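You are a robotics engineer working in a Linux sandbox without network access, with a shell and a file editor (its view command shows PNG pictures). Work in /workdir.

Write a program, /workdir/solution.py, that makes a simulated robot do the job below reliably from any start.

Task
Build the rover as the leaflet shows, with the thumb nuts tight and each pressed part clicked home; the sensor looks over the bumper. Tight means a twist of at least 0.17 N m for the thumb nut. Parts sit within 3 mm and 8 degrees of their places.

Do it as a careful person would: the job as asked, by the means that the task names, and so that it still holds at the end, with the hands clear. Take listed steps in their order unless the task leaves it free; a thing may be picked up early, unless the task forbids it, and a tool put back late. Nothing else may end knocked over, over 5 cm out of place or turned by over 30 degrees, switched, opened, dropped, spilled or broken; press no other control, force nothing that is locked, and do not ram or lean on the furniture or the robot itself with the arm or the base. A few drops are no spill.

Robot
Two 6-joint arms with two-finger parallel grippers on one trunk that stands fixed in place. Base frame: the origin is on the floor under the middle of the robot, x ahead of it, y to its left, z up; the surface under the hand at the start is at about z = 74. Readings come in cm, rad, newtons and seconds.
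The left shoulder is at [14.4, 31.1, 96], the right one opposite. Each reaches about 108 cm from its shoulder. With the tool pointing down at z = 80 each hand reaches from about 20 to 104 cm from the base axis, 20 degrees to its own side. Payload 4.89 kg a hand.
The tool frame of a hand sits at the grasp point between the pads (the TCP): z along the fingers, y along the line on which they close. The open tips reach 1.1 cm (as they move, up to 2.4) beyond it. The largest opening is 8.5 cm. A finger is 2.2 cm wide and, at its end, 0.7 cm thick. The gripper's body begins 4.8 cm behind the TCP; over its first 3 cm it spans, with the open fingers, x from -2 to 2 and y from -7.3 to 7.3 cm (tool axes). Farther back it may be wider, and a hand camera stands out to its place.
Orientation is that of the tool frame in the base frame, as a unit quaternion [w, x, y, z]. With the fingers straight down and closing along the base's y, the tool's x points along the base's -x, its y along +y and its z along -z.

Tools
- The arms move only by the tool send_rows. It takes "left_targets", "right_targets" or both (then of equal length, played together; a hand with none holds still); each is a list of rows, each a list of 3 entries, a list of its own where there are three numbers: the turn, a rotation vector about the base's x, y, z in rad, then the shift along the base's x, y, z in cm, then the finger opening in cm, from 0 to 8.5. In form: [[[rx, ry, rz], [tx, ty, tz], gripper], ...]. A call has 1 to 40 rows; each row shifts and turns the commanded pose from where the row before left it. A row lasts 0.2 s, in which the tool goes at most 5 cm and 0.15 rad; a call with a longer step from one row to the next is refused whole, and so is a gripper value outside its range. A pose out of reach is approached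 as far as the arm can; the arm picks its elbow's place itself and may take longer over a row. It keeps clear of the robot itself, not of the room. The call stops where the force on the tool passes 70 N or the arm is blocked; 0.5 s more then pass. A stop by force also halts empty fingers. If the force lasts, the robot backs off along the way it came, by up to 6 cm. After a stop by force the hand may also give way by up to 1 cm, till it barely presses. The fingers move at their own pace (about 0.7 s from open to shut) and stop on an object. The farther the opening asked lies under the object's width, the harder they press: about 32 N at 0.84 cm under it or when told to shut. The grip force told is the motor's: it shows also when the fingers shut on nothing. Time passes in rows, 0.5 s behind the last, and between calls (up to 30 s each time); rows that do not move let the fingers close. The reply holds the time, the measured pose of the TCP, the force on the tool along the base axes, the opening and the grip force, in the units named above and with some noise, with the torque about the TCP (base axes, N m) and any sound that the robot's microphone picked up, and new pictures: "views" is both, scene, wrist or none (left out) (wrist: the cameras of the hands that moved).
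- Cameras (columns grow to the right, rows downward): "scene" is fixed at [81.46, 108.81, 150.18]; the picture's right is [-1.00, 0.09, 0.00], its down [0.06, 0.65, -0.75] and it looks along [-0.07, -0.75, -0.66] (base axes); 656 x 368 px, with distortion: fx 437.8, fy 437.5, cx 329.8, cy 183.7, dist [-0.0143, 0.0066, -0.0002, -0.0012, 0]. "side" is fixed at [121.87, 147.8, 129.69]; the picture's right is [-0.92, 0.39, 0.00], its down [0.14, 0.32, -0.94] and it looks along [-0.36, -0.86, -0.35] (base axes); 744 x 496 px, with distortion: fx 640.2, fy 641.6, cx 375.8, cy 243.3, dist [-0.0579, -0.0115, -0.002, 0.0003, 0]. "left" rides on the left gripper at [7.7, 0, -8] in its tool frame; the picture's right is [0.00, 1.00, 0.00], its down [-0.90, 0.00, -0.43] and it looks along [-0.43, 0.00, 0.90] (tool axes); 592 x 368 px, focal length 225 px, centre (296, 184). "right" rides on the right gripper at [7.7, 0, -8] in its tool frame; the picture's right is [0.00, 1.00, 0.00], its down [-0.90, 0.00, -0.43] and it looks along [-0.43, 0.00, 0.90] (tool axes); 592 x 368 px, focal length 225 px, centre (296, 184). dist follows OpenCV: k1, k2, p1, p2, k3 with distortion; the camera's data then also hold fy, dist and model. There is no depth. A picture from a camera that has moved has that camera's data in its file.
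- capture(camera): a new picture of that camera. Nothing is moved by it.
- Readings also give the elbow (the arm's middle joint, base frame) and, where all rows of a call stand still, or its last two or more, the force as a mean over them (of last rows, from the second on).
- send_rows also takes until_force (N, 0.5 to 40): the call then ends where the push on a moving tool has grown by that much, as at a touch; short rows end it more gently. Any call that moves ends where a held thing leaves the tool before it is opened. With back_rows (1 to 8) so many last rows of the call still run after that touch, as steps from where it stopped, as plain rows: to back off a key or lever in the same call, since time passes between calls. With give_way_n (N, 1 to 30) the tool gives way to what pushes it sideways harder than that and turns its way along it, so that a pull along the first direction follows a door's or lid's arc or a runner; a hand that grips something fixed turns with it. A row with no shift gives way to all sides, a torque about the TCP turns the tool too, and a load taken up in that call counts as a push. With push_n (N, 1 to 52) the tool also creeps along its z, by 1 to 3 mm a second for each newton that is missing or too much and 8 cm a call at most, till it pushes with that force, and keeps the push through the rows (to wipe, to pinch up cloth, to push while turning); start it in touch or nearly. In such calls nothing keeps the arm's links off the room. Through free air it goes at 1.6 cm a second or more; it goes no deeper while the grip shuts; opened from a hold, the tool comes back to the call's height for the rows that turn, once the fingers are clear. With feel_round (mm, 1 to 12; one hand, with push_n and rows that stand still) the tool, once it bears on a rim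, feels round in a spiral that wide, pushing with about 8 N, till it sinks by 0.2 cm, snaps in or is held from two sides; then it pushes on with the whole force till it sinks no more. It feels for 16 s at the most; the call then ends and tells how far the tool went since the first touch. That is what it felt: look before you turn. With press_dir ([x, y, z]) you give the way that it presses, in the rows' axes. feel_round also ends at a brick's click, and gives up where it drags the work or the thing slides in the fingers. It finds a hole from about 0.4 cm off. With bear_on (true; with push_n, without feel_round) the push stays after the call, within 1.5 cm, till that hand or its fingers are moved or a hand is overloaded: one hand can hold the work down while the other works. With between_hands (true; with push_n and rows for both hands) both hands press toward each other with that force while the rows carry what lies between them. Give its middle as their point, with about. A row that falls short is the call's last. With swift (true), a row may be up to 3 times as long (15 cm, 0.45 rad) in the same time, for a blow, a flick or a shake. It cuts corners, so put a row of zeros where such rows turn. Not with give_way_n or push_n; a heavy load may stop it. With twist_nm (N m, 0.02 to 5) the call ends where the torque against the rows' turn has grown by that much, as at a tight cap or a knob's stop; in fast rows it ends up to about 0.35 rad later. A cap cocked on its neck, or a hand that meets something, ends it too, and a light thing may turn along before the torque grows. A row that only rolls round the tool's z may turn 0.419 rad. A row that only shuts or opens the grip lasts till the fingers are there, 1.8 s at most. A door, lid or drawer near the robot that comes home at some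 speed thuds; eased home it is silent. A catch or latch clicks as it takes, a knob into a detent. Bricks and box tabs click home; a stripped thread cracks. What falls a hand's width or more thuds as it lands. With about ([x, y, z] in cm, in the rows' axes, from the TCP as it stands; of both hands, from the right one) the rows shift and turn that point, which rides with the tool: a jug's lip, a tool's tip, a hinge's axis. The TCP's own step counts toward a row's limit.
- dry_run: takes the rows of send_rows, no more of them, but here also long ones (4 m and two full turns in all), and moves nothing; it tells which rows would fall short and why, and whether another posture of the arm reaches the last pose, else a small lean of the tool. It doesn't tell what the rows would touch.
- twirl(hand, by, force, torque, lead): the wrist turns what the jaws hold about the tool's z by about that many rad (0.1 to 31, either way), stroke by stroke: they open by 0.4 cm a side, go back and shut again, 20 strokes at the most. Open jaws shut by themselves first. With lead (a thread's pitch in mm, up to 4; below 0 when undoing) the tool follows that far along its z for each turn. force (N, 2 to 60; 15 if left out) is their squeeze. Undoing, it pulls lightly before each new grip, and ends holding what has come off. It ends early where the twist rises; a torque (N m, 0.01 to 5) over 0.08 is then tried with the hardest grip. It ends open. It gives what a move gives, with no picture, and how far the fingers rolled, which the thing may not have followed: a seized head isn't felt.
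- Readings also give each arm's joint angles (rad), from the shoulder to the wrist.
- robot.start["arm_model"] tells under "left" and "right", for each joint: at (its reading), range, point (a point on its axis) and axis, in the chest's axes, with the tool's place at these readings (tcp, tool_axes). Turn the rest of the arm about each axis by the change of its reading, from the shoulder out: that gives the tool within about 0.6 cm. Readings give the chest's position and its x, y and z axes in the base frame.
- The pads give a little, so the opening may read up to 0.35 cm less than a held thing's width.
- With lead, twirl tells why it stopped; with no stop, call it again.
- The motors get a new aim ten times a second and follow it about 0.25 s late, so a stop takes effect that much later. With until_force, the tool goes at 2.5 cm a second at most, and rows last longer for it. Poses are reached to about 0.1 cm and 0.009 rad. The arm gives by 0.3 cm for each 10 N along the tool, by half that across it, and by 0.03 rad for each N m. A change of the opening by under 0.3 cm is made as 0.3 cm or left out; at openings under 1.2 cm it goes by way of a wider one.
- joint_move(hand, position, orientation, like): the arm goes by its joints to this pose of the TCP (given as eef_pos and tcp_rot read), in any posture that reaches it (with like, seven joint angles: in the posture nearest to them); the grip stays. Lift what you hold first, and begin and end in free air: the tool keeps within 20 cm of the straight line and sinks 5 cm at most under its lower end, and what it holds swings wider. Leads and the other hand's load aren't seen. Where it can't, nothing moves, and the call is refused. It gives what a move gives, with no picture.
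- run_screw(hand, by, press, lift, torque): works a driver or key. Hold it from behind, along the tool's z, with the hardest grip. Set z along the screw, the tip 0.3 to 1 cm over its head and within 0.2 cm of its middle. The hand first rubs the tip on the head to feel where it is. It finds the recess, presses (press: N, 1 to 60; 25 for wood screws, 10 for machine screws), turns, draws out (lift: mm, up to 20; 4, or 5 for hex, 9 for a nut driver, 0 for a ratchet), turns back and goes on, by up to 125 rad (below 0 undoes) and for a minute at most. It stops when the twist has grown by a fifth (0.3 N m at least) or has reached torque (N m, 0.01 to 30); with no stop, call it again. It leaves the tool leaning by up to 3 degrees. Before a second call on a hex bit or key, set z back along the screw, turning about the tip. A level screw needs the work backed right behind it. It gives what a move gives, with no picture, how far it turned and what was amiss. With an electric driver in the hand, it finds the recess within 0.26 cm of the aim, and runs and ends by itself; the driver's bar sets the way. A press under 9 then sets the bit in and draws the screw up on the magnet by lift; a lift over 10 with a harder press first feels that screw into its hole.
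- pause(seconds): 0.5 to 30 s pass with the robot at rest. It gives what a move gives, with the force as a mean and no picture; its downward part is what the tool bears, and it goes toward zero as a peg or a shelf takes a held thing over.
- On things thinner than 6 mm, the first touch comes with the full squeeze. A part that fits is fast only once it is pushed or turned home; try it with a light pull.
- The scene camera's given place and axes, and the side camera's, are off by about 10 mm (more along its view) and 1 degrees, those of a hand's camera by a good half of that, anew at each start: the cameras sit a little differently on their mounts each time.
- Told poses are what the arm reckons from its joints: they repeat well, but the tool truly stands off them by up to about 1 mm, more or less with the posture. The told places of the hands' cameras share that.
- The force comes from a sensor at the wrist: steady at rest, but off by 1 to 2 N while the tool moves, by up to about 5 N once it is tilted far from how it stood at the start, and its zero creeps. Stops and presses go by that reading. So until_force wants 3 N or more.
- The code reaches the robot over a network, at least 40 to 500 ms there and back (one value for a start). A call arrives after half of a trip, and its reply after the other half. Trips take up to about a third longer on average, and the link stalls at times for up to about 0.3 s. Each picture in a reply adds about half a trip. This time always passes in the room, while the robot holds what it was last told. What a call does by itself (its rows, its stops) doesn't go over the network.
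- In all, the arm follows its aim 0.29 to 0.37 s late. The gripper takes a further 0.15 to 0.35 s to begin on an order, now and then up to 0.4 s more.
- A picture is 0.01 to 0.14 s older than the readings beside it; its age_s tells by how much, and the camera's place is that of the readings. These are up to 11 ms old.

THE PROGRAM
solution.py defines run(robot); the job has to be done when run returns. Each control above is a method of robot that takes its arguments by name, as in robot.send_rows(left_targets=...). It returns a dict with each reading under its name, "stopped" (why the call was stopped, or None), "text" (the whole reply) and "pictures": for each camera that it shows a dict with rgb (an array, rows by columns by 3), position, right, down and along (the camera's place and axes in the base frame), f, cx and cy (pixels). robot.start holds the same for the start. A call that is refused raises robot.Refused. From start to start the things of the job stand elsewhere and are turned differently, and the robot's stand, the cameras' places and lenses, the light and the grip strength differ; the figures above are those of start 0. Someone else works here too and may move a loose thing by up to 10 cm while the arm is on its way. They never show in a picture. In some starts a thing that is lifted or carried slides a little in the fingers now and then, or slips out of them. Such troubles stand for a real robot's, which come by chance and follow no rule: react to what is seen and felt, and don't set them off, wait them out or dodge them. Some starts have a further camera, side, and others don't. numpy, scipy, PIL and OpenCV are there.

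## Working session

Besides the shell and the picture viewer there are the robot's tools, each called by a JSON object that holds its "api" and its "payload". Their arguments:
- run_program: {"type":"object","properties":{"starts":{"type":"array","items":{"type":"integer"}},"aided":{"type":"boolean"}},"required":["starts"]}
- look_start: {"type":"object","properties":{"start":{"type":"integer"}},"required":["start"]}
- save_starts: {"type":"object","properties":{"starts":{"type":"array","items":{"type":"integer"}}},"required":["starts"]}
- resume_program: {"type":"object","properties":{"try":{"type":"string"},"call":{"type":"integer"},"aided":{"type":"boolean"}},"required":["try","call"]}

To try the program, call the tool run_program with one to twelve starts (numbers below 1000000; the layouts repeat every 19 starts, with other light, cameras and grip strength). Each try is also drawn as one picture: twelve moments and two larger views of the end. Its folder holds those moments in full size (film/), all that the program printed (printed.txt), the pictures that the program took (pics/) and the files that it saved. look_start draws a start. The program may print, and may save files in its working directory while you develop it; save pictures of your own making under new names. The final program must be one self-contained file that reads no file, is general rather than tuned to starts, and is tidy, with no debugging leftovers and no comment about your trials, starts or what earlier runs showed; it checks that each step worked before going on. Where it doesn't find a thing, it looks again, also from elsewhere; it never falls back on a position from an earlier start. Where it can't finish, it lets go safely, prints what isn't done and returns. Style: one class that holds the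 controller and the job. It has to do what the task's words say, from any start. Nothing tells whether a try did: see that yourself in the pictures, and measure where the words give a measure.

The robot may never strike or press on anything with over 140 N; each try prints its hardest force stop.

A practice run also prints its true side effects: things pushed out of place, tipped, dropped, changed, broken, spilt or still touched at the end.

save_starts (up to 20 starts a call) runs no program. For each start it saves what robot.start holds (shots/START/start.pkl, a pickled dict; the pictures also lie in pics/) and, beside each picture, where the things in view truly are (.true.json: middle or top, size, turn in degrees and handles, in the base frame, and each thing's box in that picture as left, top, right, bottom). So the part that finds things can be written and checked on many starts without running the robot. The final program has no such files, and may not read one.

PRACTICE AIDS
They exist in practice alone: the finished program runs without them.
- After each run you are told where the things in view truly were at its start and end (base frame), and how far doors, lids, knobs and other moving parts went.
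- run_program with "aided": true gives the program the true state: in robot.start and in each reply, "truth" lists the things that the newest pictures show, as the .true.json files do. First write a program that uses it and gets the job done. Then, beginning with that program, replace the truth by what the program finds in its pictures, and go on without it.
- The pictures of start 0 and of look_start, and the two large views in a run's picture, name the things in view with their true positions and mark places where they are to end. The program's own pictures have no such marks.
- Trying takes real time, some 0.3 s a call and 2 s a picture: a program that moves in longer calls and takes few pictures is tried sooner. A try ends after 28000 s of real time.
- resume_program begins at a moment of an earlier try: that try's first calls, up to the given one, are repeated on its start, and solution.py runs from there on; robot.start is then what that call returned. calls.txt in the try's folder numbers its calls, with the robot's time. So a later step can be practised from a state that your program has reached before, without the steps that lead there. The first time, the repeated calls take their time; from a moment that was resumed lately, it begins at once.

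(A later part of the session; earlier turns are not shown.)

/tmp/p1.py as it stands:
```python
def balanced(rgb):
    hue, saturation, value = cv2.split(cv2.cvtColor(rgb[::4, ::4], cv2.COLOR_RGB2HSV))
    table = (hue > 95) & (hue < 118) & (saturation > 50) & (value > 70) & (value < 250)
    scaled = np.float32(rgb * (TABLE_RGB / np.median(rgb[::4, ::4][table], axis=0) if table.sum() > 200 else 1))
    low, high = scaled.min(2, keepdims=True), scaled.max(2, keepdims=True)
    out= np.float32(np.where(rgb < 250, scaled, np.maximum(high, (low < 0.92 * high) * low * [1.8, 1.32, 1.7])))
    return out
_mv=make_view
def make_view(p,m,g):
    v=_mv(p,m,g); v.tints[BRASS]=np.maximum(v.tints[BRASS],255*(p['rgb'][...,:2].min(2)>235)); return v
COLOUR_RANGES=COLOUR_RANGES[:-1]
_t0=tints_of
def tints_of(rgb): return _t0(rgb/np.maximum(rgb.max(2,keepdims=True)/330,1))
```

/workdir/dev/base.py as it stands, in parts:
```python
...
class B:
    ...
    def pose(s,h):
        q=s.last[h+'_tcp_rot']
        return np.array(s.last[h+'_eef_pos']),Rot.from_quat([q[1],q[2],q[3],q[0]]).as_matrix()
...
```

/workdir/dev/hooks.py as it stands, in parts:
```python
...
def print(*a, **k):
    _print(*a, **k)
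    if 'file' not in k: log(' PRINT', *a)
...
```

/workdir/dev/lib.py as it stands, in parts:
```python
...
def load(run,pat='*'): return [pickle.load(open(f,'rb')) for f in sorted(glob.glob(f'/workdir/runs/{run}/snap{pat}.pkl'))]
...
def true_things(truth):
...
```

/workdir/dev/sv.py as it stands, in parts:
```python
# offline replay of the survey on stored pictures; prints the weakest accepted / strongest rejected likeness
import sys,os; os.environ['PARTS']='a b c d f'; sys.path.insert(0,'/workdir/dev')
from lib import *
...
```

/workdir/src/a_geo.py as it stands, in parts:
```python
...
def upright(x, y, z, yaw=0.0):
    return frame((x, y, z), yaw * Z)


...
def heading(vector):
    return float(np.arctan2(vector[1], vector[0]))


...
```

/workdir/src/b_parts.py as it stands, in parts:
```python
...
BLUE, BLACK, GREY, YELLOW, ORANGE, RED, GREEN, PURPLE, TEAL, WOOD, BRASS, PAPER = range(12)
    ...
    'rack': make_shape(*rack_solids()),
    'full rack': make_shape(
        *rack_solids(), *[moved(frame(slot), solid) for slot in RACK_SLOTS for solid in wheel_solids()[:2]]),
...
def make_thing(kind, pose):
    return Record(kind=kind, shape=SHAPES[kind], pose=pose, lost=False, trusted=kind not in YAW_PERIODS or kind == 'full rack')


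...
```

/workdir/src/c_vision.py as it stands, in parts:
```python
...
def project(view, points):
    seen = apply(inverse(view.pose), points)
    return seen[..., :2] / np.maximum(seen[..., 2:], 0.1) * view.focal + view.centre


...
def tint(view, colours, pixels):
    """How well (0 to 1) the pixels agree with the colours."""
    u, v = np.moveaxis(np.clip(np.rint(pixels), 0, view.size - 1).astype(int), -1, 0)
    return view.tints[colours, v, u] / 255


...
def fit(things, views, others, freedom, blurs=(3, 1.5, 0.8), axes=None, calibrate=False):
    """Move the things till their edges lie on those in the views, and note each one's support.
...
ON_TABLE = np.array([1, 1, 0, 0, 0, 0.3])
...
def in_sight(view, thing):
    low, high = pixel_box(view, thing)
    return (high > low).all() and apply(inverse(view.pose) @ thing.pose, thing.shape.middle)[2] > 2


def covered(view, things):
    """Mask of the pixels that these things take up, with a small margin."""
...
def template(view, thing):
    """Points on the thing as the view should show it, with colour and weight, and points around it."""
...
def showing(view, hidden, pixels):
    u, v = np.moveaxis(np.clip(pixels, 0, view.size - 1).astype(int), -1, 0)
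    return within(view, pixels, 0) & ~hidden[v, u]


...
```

```bash
cd /workdir && cat > /tmp/dg.py <<'E'
import sys,os; os.environ['PARTS']='a b c d f'; sys.path.insert(0,'/workdir/dev')
import lib; vars(lib)['os']=os
if os.environ.get('PATCH'): exec(open(os.environ['PATCH']).read(),vars(lib))
from lib import *
for run,kinds in [a.split(':') for a in sys.argv[1:]]:
    ps=[pickle.load(open(f'/workdir/runs/021_start{run}/s{n:04d}.pkl','rb')) for n in (4,6,8,10,12,14)]
    for p in ps: p['rgb']=cv2.imdecode(p['jpg'],1)
    views=[make_view(p,np.eye(4),p['gap']) for p in ps]
    tt={tuple(t['centre']):t for p in ps for t in p['truth']}; T=true_things(tt.values())
    for t in T:
        if t.kind=='deck': t.pose[2,3]=75.6
    W=[t for t in T if t.kind=='wheel']; T=[t for t in T if t.kind not in('wheel','motor')]
    c=(W[0].pose[:3,3]+W[1].pose[:3,3])/2; T.append(make_thing('full rack',upright(c[0],c[1],74,heading(W[0].pose[:3,3]-c))))
    fit(T,views,T,ON_TABLE,(10,6,3,2,1),calibrate=True)
    for t in T:
        if t.kind in kinds.replace('rack','full rack').split(','):
            s=''
            for v in views:
                if not in_sight(v,t): s+='      -        '; continue
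                h=covered(v,[v.fingers]); pt=template(v,t); i,a=project(v,pt.points),project(v,pt.around); w=showing(v,h,i)*pt.weights; f=showing(v,h,a)
                s+=' [%.2f %.2f %.1f]'%((tint(v,pt.colours,i)*w).sum()/max(w.sum(),1e-6),(1-tint(v,BLUE,a))[f].mean() if f.any() else 0,w.sum())
            print(run,t.kind[:7].ljust(7),'sup%.2f'%t.support,s)
E
PATCH=/tmp/p1.py python3 /tmp/dg.py 48:clip,rack,bumper,spacer 51:rack,spacer 49:nut,clip 42:rack,clip
```

```text
48 spacer  sup0.33  [0.40 0.26 1.0] [0.31 0.52 1.0] [0.50 0.12 1.0]      -              -         [0.26 0.47 1.0]
48 spacer  sup0.34  [0.45 0.17 1.0] [0.30 0.37 1.0] [0.56 0.17 1.0]      -              -         [0.28 0.49 1.0]
48 spacer  sup0.39  [0.45 0.23 1.0] [0.35 0.21 1.0] [0.53 0.03 1.0]      -              -         [0.16 0.00 0.5]
48 clip    sup0.25  [0.38 0.42 1.0]      -              -         [0.44 0.04 1.0] [0.27 0.75 0.4] [0.00 0.00 0.0]
48 clip    sup0.23  [0.41 0.40 1.0] [0.01 0.05 0.2]      -         [0.43 0.18 1.0] [0.15 0.79 1.0] [0.23 0.33 1.0]
48 bumper  sup0.43  [0.62 0.18 1.0]      -              -         [0.64 0.00 0.4] [0.65 0.78 1.0] [0.30 0.43 0.1]
48 full ra sup0.30  [0.53 0.00 0.3]      -              -         [0.00 0.00 0.0] [0.60 0.79 1.0] [0.37 0.00 1.0]
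51 spacer  sup0.38  [0.63 0.10 1.0] [0.33 0.14 1.0] [0.50 0.01 1.0]      -              -         [0.19 0.08 1.0]
51 spacer  sup0.27  [0.48 0.03 1.0] [0.30 0.21 1.0] [0.36 0.24 1.0]      -              -         [0.19 0.44 1.0]
51 spacer  sup0.29  [0.43 0.05 0.9] [0.37 0.29 1.0] [0.41 0.01 1.0]      -              -              -        
51 full ra sup0.42  [0.76 0.01 0.4]      -              -         [0.75 0.00 0.3] [0.48 0.00 0.1] [0.81 0.00 0.3]
49 clip    sup0.42  [0.77 0.35 1.0] [0.06 0.31 0.2]      -         [0.71 0.08 1.0] [0.58 0.35 1.0] [0.42 0.20 1.0]
49 clip    sup0.40  [0.83 0.48 1.0] [0.62 0.19 1.0]      -         [0.68 0.02 1.0] [0.61 0.17 1.0] [0.48 0.04 1.0]
49 nut     sup0.42       -         [0.82 0.77 1.0] [0.49 0.16 1.0]      -              -              -        
49 nut     sup0.47       -         [0.81 0.54 1.0] [0.42 0.21 1.0]      -              -              -        
49 nut     sup0.38       -         [0.62 0.07 1.0] [0.29 0.00 1.0]      -              -              -        
42 clip    sup0.58  [0.81 0.22 1.0] [0.72 0.03 1.0] [0.87 0.01 0.7] [0.77 0.09 0.4] [0.62 0.25 1.0] [0.76 0.03 1.0]
42 clip    sup0.63  [0.83 0.24 1.0] [0.69 0.04 1.0]      -         [0.79 0.04 1.0] [0.73 0.02 1.0] [0.58 0.16 1.0]
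42 full ra sup0.52  [0.80 0.00 0.6]      -              -         [0.86 0.00 0.5] [0.68 0.02 0.1] [0.82 0.00 0.6]
```

```bash
cd /workdir; wc -l src/*.py; ls dev runs | head -100; cat src/a_geo.py src/b_parts.py
```

```text
  182 src/a_geo.py
  163 src/b_parts.py
  471 src/c_vision.py
  212 src/d_arm.py
  619 src/f_job.py
 1647 total
dev:
ba0.py
base.py
build.py
c1.pkl
c1.py
c2.pkl
c2.py
c3.py
c4.py
c5.py
c6.py
c7.py
c8.py
core.py
d1.pkl
d1.py
d2.py
d3.pkl
d3.py
dims.py
drop.py
e1.py
e2.py
e3.py
e4.py
g1.py
g2.py
g3.py
geo.py
hooks.py
kin0.py
lg
lib.py
mc.py
ml.py
ml2.py
models_dev.py
mont.py
ortho.py
sh.py
sv.py
track.py
w1.pkl
w10.pkl
w11.pkl
w12.pkl
w2.pkl
w3.pkl
w4.pkl
w5.pkl
w6.pkl
w7.pkl
w8.pkl
w9.pkl

runs:
002_start0
003_start0
004_start0
005_start1
005_start10
005_start11
005_start12
005_start2
005_start3
005_start4
005_start5
005_start6
005_start7
005_start8
005_start9
006_start0
007_start0
008_start0
009_start0
010_start0
011_start0
012_start0
013_start0
014_start0
015_start0
016_start0
017_start0
018_start20
018_start21
019_start19
019_start24
019_start26
019_start28
019_start35
019_start37
020_start19
020_start24
020_start26
020_start28
020_start35
020_start37
021_start39
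021_start40
"""Builds the practice rover with the left hand, step by step as its leaflet shows.

Lengths are in cm and angles in rad. Poses are 4 x 4 transforms in the robot's base frame.
Each part is a union of coloured convex solids. That model is matched to the pictures of the
hand camera, first by its colours and then by its edges, and it also serves to plan grips.
"""
from functools import lru_cache
from itertools import product
from types import SimpleNamespace as Record

import cv2
import numpy as np
from numpy.linalg import inv as inverse
from scipy.spatial.transform import Rotation

X, Y, Z = np.eye(3)
TURN = 2 * np.pi
TABLE_HEIGHT = 74.0


# ------------------------------------------------------------------------------------ frames

def unit(vector):
    return np.asarray(vector, float) / np.linalg.norm(vector)


def frame(shift=(0, 0, 0), turn=(0, 0, 0)):
    """Transform from a shift and a rotation vector."""
    pose = np.eye(4)
    pose[:3, :3] = Rotation.from_rotvec(np.asarray(turn, float)).as_matrix()
    pose[:3, 3] = shift
    return pose


def upright(x, y, z, yaw=0.0):
    return frame((x, y, z), yaw * Z)


def apply(pose, points):
    return np.asarray(points, float) @ pose[:3, :3].T + pose[:3, 3]


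def shifted(pose, shift):
    result = pose.copy()
    result[:3, 3] += shift
    return result


def turn_of(pose):
    return Rotation.from_matrix(pose[:3, :3]).as_rotvec()


def turn_between(a, b):
    """The shortest rotation vector that takes direction a to direction b."""
    axis = np.cross(a, b)
    sine = np.linalg.norm(axis)
    return axis * np.arctan2(sine, np.dot(a, b)) / max(sine, 1e-9)


def distance(a, b):
    return float(np.linalg.norm(a[:3, 3] - b[:3, 3]))


def heading(vector):
    return float(np.arctan2(vector[1], vector[0]))


def along(angle):
    return np.array([np.cos(angle), np.sin(angle), 0.0])


def wrap(angle, period=TURN):
    return (angle + period / 2) % period - period / 2


# ------------------------------------------------------------------------------------ shapes

def outline(width, depth, radius):
    """Corners of a rectangle with rounded corners."""
    points = []
    for k, (sx, sy) in enumerate(((1, 1), (-1, 1), (-1, -1), (1, -1))):
        for a in (k + np.linspace(0, 1, 5 if radius else 1)) * TURN / 4:
            points.append((sx * (width / 2 - radius) + radius * np.cos(a),
                           sy * (depth / 2 - radius) + radius * np.sin(a)))
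    return np.array(points)


def span(limits):
    return (-limits, limits) if np.isscalar(limits) else limits


def block(colour, x, y, z, radius=0.0, bevel=0.0):
    """Box within the limits (one number means plus and minus), with round corners and a bevel."""
    x, y, z = span(x), span(y), span(z)
    rings = []
    for height, inset in [(z[0], 0), (z[1] - bevel, 0)] + [(z[1], bevel)] * (bevel > 0):
        ring = outline(np.ptp(x) - 2 * inset, np.ptp(y) - 2 * inset, radius and radius - inset)
        rings.append(np.c_[ring + [np.mean(x), np.mean(y)], np.full(len(ring), height)])
    return colour, np.array(rings)


def turned(colour, profile, at=(0, 0, 0), axis=2, sides=20):
    """Solid of revolution from (height, radius) pairs along one of the axes."""
    a = np.arange(sides) * TURN / sides
    rings = np.array([np.c_[r * np.cos(a), r * np.sin(a), np.full(sides, h)] for h, r in profile])
    return colour, np.roll(rings, axis + 1, axis=2) + at


def peg(colour, x, y, z, radius, bevel=0.1):
    profile = [(z[0], radius), (z[1] - bevel, radius), (z[1], radius - bevel)]
    return turned(colour, profile, (x, y, 0), sides=12)


def spot(colour, x, y, z, radius):
    return turned(colour, [(z - 0.004, radius), (z + 0.004, radius)], (x, y, 0), sides=16)


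def moved(pose, solid):
    return solid[0], apply(pose, solid[1])


def make_shape(*solids):
    """Planes (for rays and distances) and edges (for fitting) of a union of convex solids."""
    planes, ends, faces, owner, first = [], [], [], [], [0]
    for index, (_, rings) in enumerate(solids):
        m, n, _ = rings.shape
        after = np.roll(rings, -1, axis=1)
        caps = [np.cross(rings[i] - rings[i, 0], after[i] - rings[i, 0]).sum(0) for i in (0, -1)]
        normal = np.vstack([np.cross(after[1:] - rings[:-1], rings[1:] - after[:-1]).reshape(-1, 3), caps])
        point = np.vstack([rings[:-1].reshape(-1, 3), rings[0, 0], rings[-1, 0]])
        normal /= np.linalg.norm(normal, axis=1, keepdims=True)
        normal *= np.sign((normal * (point - rings.mean((0, 1)))).sum(1))[:, None]
        side = first[-1] + np.arange((m - 1) * n).reshape(m - 1, n)
        stack = np.vstack([np.full(n, side.max() + 1), side, np.full(n, side.max() + 2)])
        planes.append(np.c_[normal, (normal * point).sum(1)])
        ends += [np.stack([rings, after], 2).reshape(-1, 2, 3),
                 np.stack([rings[:-1], rings[1:]], 2).reshape(-1, 2, 3)]
        faces += [np.c_[stack[:-1].ravel(), stack[1:].ravel()],
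                  np.c_[side.ravel(), np.roll(side, 1, axis=1).ravel()]]
        owner += [index] * ((2 * m - 1) * n)
        first.append(first[-1] + len(normal))
    planes, ends, faces = np.vstack(planes), np.vstack(ends), np.vstack(faces)
    middles = np.array([rings.mean((0, 1)) for _, rings in solids])
    radii = [np.linalg.norm(rings - middle, axis=2).max() for (_, rings), middle in zip(solids, middles)]
    low, high = ends.min((0, 1)), ends.max((0, 1))
    return Record(rings=[rings for _, rings in solids], planes=planes, first=first, ends=ends, faces=faces,
                  owner=np.array(owner), sharp=np.prod(planes[faces, :3], axis=1).sum(1) < 0.5,
                  colours=np.array([colour for colour, _ in solids]), middles=middles, radii=np.array(radii),
                  corners=np.array(list(product(*zip(low, high)))), middle=(low + high) / 2,
                  radius=np.linalg.norm(high - low) / 2)


def cast(shape, origin, rays):
    """Distance, solid and plane of the first hit of each unit ray (inf, -1, -1 for a miss)."""
    depth = np.full(len(rays), np.inf)
    solid, plane = np.full((2, len(rays)), -1)
    toward = shape.middles - origin
    near = (toward ** 2).sum(1) - (rays @ toward.T) ** 2 < shape.radii ** 2
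    room = shape.planes[:, 3] - shape.planes[:, :3] @ origin
    for k in np.flatnonzero(near.any(0)):
        which, own = np.flatnonzero(near[:, k]), slice(*shape.first[k:k + 2])
        slope = rays[which] @ shape.planes[own, :3].T + 1e-12
        run = room[own] / slope
        entries = np.where(slope < 0, run, -np.inf)
        entry = entries.max(1)
        hit = (entry > 0) & (entry < np.where(slope > 0, run, np.inf).min(1)) & (entry < depth[which])
        which = which[hit]
        depth[which], solid[which], plane[which] = entry[hit], k, own.start + entries[hit].argmax(1)
    return depth, solid, plane


def room_around(thing, points, enough):
    """How far the nearest of the points keeps from the thing, up to the room that is enough."""
    shape = thing.shape
    points = apply(inverse(thing.pose), points)
    points = points[((points > shape.corners[0] - enough) & (points < shape.corners[-1] + enough)).all(1)]
    if not len(points):
        return enough
    outside = points @ shape.planes[:, :3].T - shape.planes[:, 3]
    return min(enough, np.maximum.reduceat(outside, shape.first[:-1], axis=1).min())


# ------------------------------------------------------------------------------------ the parts

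BLUE, BLACK, GREY, YELLOW, ORANGE, RED, GREEN, PURPLE, TEAL, WOOD, BRASS, PAPER = range(12)
SIDES = (-1, 1)
STUDS = ((-4.6, -4.6), (4.6, -4.6), (0.0, 8.2))
DECK_Y, DECK_RISER = 1.7, 1.6
RACK_SLOTS = ((-2.75, 0, 3.62), (2.75, 0, 3.62))


def chassis_solids():
    """The origin lies on the table under the axle; the front is toward -y."""
    yield block(GREY, 5.95, (-8.68, 9.37), (1.22, 1.5))
    yield block(BLACK, 5.7, 1.25, (1.5, 1.65))
    yield block(BLACK, 0.52, 1.63, (1.5, 2.85))
    for x, y in STUDS:
        yield peg(GREY, x, y, (1.5, 6.93), 0.23)
    for s in SIDES:
        yield peg(GREY, 3.0 * s, -7.5, (1.5, 2.68), 0.29)
        yield block(BLACK, (5.7 * s, 5.95 * s), 1.25, (1.5, 2.1))
        yield block(BLACK, 1.08, (1.27 * s, 1.63 * s), (1.5, 2.36))
        yield block(BLACK, (3.63 * s, 3.88 * s), (2.63, 6.79), (1.5, 2.28))
        for y in (2.63, 6.54):
            yield block(BLACK, (1.44 * s, 3.63 * s), (y, y + 0.25), (1.5, 2.28))
        for t in SIDES:
            yield block(BLACK, (3.43 * s, 5.65 * s), (1.27 * t, 1.64 * t), (1.5, 2.66))
            for x in (3.27, 5.49):
                yield block(BLACK, (x * s, (x + 0.26) * s), (1.64 * t, 2.13 * t), (1.5, 2.18))


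def rack_solids():
    yield block(WOOD, 5.5, 4.0, (0, 0.6))
    for (x, _, _), s in product(RACK_SLOTS, SIDES):
        yield block(WOOD, (x + s, x + 1.35 * s), 1.65, (0.6, 1.7))
        yield block(WOOD, (x - 1, x + 1), (1.85 * s, 2.2 * s), (0.6, 1.25))


def wheel_solids():
    """The axle runs along x, with the cap toward +x."""
    return [turned(colour, [(x0, r), (x1, r)], axis=0, sides=28) for colour, x0, x1, r in (
        (BLACK, -0.85, 0.85, 2.8), (GREY, -0.86, 0.86, 2.2), (ORANGE, 0.86, 0.88, 0.9), (BLACK, -0.87, -0.86, 0.26))]


SHAPES = {
    'chassis': make_shape(*chassis_solids()),
    'motor': make_shape(
        block(YELLOW, (-0.63, 1.52), 1.2, (0, 2.4)),
        *[turned(colour, [(x0, r), (x1, r)], 1.2 * Z, axis=0) for colour, x0, x1, r in (
            (BLACK, -3.4, -3.08, 1.18), (GREY, -3.08, -0.63, 1.2),
            (BRASS, 1.52, 2.17, 0.5), (GREY, 2.17, 3.35, 0.2))]),
    'clip': make_shape(
        block(ORANGE, 0.9, 2.09, (2.73, 3.1)),
        *[block(ORANGE, 0.9, (1.74 * s, 2.09 * s), (0, 2.73)) for s in SIDES]),
    'wheel': make_shape(*wheel_solids()),
    'rack': make_shape(*rack_solids()),
    'full rack': make_shape(
        *rack_solids(), *[moved(frame(slot), solid) for slot in RACK_SLOTS for solid in wheel_solids()[:2]]),
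    'riser': make_shape(
        block(WOOD, 4.0, 6.0, (0, 0.5)), *[block(WOOD, 4.0, (3.6 * s, 4.8 * s), (0.5, DECK_RISER)) for s in SIDES]),
    'bumper': make_shape(block(RED, 5.58, 1.1, (0, 2.2), 0.5)),
    'battery': make_shape(
        block(GREEN, 3.45, 1.67, (0, 2.2), 0.4, 0.2),
        block(GREY, 2.15, 1.17, (2.2, 2.204)),
        *[block(GREEN, (x - 0.33, x + 0.33), 0.67, (2.204, 2.208)) for x in (-1.05, 0, 1.05)]),
    'spacer': make_shape(turned(GREY, [(0, 0.8), (3.6, 0.8)]), *[spot(BLACK, 0, 0, z, 0.29) for z in (0, 3.6)]),
    'deck': make_shape(
        block(PURPLE, 5.8, 7.8, (0, 0.4), 0.8),
        block(BLACK, 2.0, (-0.3, 0.9), (0.4, 1.47), bevel=0.1),
        block(BLACK, 1.1, (-6.8, -6.2), (0.4, 1.25), bevel=0.1),
        peg(GREY, -4.2, 5.7, (0.4, 1.3), 0.6), peg(BRASS, 4.2, 5.7, (0.4, 1.33), 0.28),
        *[spot(BLACK, x, y - DECK_Y, 0.4, 0.32) for x, y in STUDS]),
    'nut': make_shape(turned(BRASS, [(0, 1.22), (1.2, 1.22)]), *[spot(BLACK, 0, 0, z, 0.25) for z in (0, 1.2)]),
    'sensor': make_shape(
        block(TEAL, 2.1, 0.8, (0, 2.8), 0.3),
        *[turned(colour, [(y0, r), (y1, r)], (1.15 * s, 0, 1.82), axis=1, sides=16) for s in SIDES
          for colour, y0, y1, r in ((GREY, -1.3, -0.8, 0.75), (BLACK, -1.305, -1.3, 0.59))]),
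    'controller': make_shape(
        block(GREY, 2.8, 2.38, (0, 2.08), 0.27), block(BLACK, 2.18, (-0.19, 1.97), (2.08, 2.084)),
        *[spot(colour, x, -1.31, 2.08, 0.37) for colour, x in ((GREEN, -1.4), (BLACK, 0), (RED, 1.4))]),
    'antenna': make_shape(
        turned(BRASS, [(0, 1.05), (1.04, 1.05)]),
        turned(BLACK, [(1.04, 0.72), (3.26, 0.72), (3.78, 0.43)], sides=16),
        turned(BLACK, [(3.78, 0.43), (7.47, 0.33), (7.6, 0.2)], sides=16)),
    'beacon': make_shape(
        turned(BLACK, [(0, 1.14), (1.0, 1.14)]),
        turned(ORANGE, [(1.0, 1.09), (2.33, 1.09), (3.07, 0.88), (3.3, 0.3)])),
    'leaflet': make_shape(moved(frame(0.55 * Z, -0.51 * X), block(PAPER, 21.0, (0, 1.0), (0, 29.7)))),
}
# The turns about their upright and about their x axis after which things look the same again.
YAW_PERIODS = {'chassis': TURN, 'deck': TURN, 'full rack': np.pi, 'bumper': np.pi, 'battery': np.pi, 'clip': np.pi,
               'controller': TURN, 'sensor': TURN, 'motor': TURN, 'wheel': TURN,
               'beacon': 0, 'antenna': 0, 'nut': 0, 'spacer': 0}
ROLL_PERIODS = {'wheel': 1e-6, 'motor': TURN / 4, 'nut': np.pi, 'spacer': np.pi}


def make_thing(kind, pose):
    return Record(kind=kind, shape=SHAPES[kind], pose=pose, lost=False, trusted=kind not in YAW_PERIODS or kind == 'full rack')


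def placed(thing, pose):
    """A trial copy of the thing at another pose."""
    return Record(kind=thing.kind, shape=thing.shape, pose=pose)


def centre_of(thing):
    return apply(thing.pose, thing.shape.middle)


def above_table(thing):
    return (thing.shape.ends[:, 0] @ thing.pose[2, :3]).min() + thing.pose[2, 3] - TABLE_HEIGHT


def grounded(thing):
    return shifted(thing.pose, -above_table(thing) * Z)


def levelled(thing):
    """The thing's pose, tilted upright about its centre."""
    return frame(centre_of(thing), turn_between(thing.pose[:3, 2], Z)) @ frame(-centre_of(thing)) @ thing.pose


def righted(kind, pose, up):
    """Of the poses in which a part looks the same, the one whose top points most nearly up."""
    x, y, z = up @ pose[:3, :3]
    period, middle = ROLL_PERIODS.get(kind, TURN), SHAPES[kind].middle
    roll = np.arctan2(-y, z) - wrap(np.arctan2(-y, z), period)
    spin = np.arctan2(y, x) if YAW_PERIODS[kind] == 0 and abs(z) < 0.9 else 0.0
    return pose @ frame(middle, spin * Z) @ frame(turn=roll * X) @ frame(-middle)


def among(thing, things):
    return any(thing is other for other in things)


def joined(things):
    """The things as one body, in the frame of the first."""
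    home = inverse(things[0].pose)
    solids = [moved(home @ thing.pose, solid)
              for thing in things for solid in zip(thing.shape.colours, thing.shape.rings)]
    return Record(kind=things[0].kind, shape=make_shape(*solids), pose=things[0].pose)


def finger_tip(gap):
    """How far the finger tips reach beyond the TCP at this opening."""
    return np.sqrt(5.61 ** 2 - (gap / 2 - 0.6) ** 2) - 3.16


def finger_solids(gap):
    half, tip = gap / 2, finger_tip(gap)
    root = tip - 3.75
    for s in SIDES:
        yield block(BLACK, 1.1, (half * s, (half + 0.7) * s), (root, tip))
        yield block(BLACK, 0.75, ((half + 0.7) * s, (half + 1.25) * s), (root, tip - 0.8))
        yield BLACK, np.array([block(BLACK, x, (inner * s, outer * s), (z, z))[1][0] for x, inner, outer, z in (
            (1.75, half, half + 1.7, root), (1.75, half * 0.9, half + 3.2, root - 1.4))])
        yield BLACK, np.array([block(BLACK, x, (inner * s, outer * s), (z, z))[1][0] for x, inner, outer, z in (
            (1.9, half * 0.9, half + 3.2, root - 1.4), (1.9, 0.5, 6 + 0.16 * gap, -8.5))])


@lru_cache(maxsize=None)
def finger_shape(gap):
    return make_shape(*finger_solids(gap), block(BLACK, 2.0, 4.0, (-9.5, -4.8)))
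```

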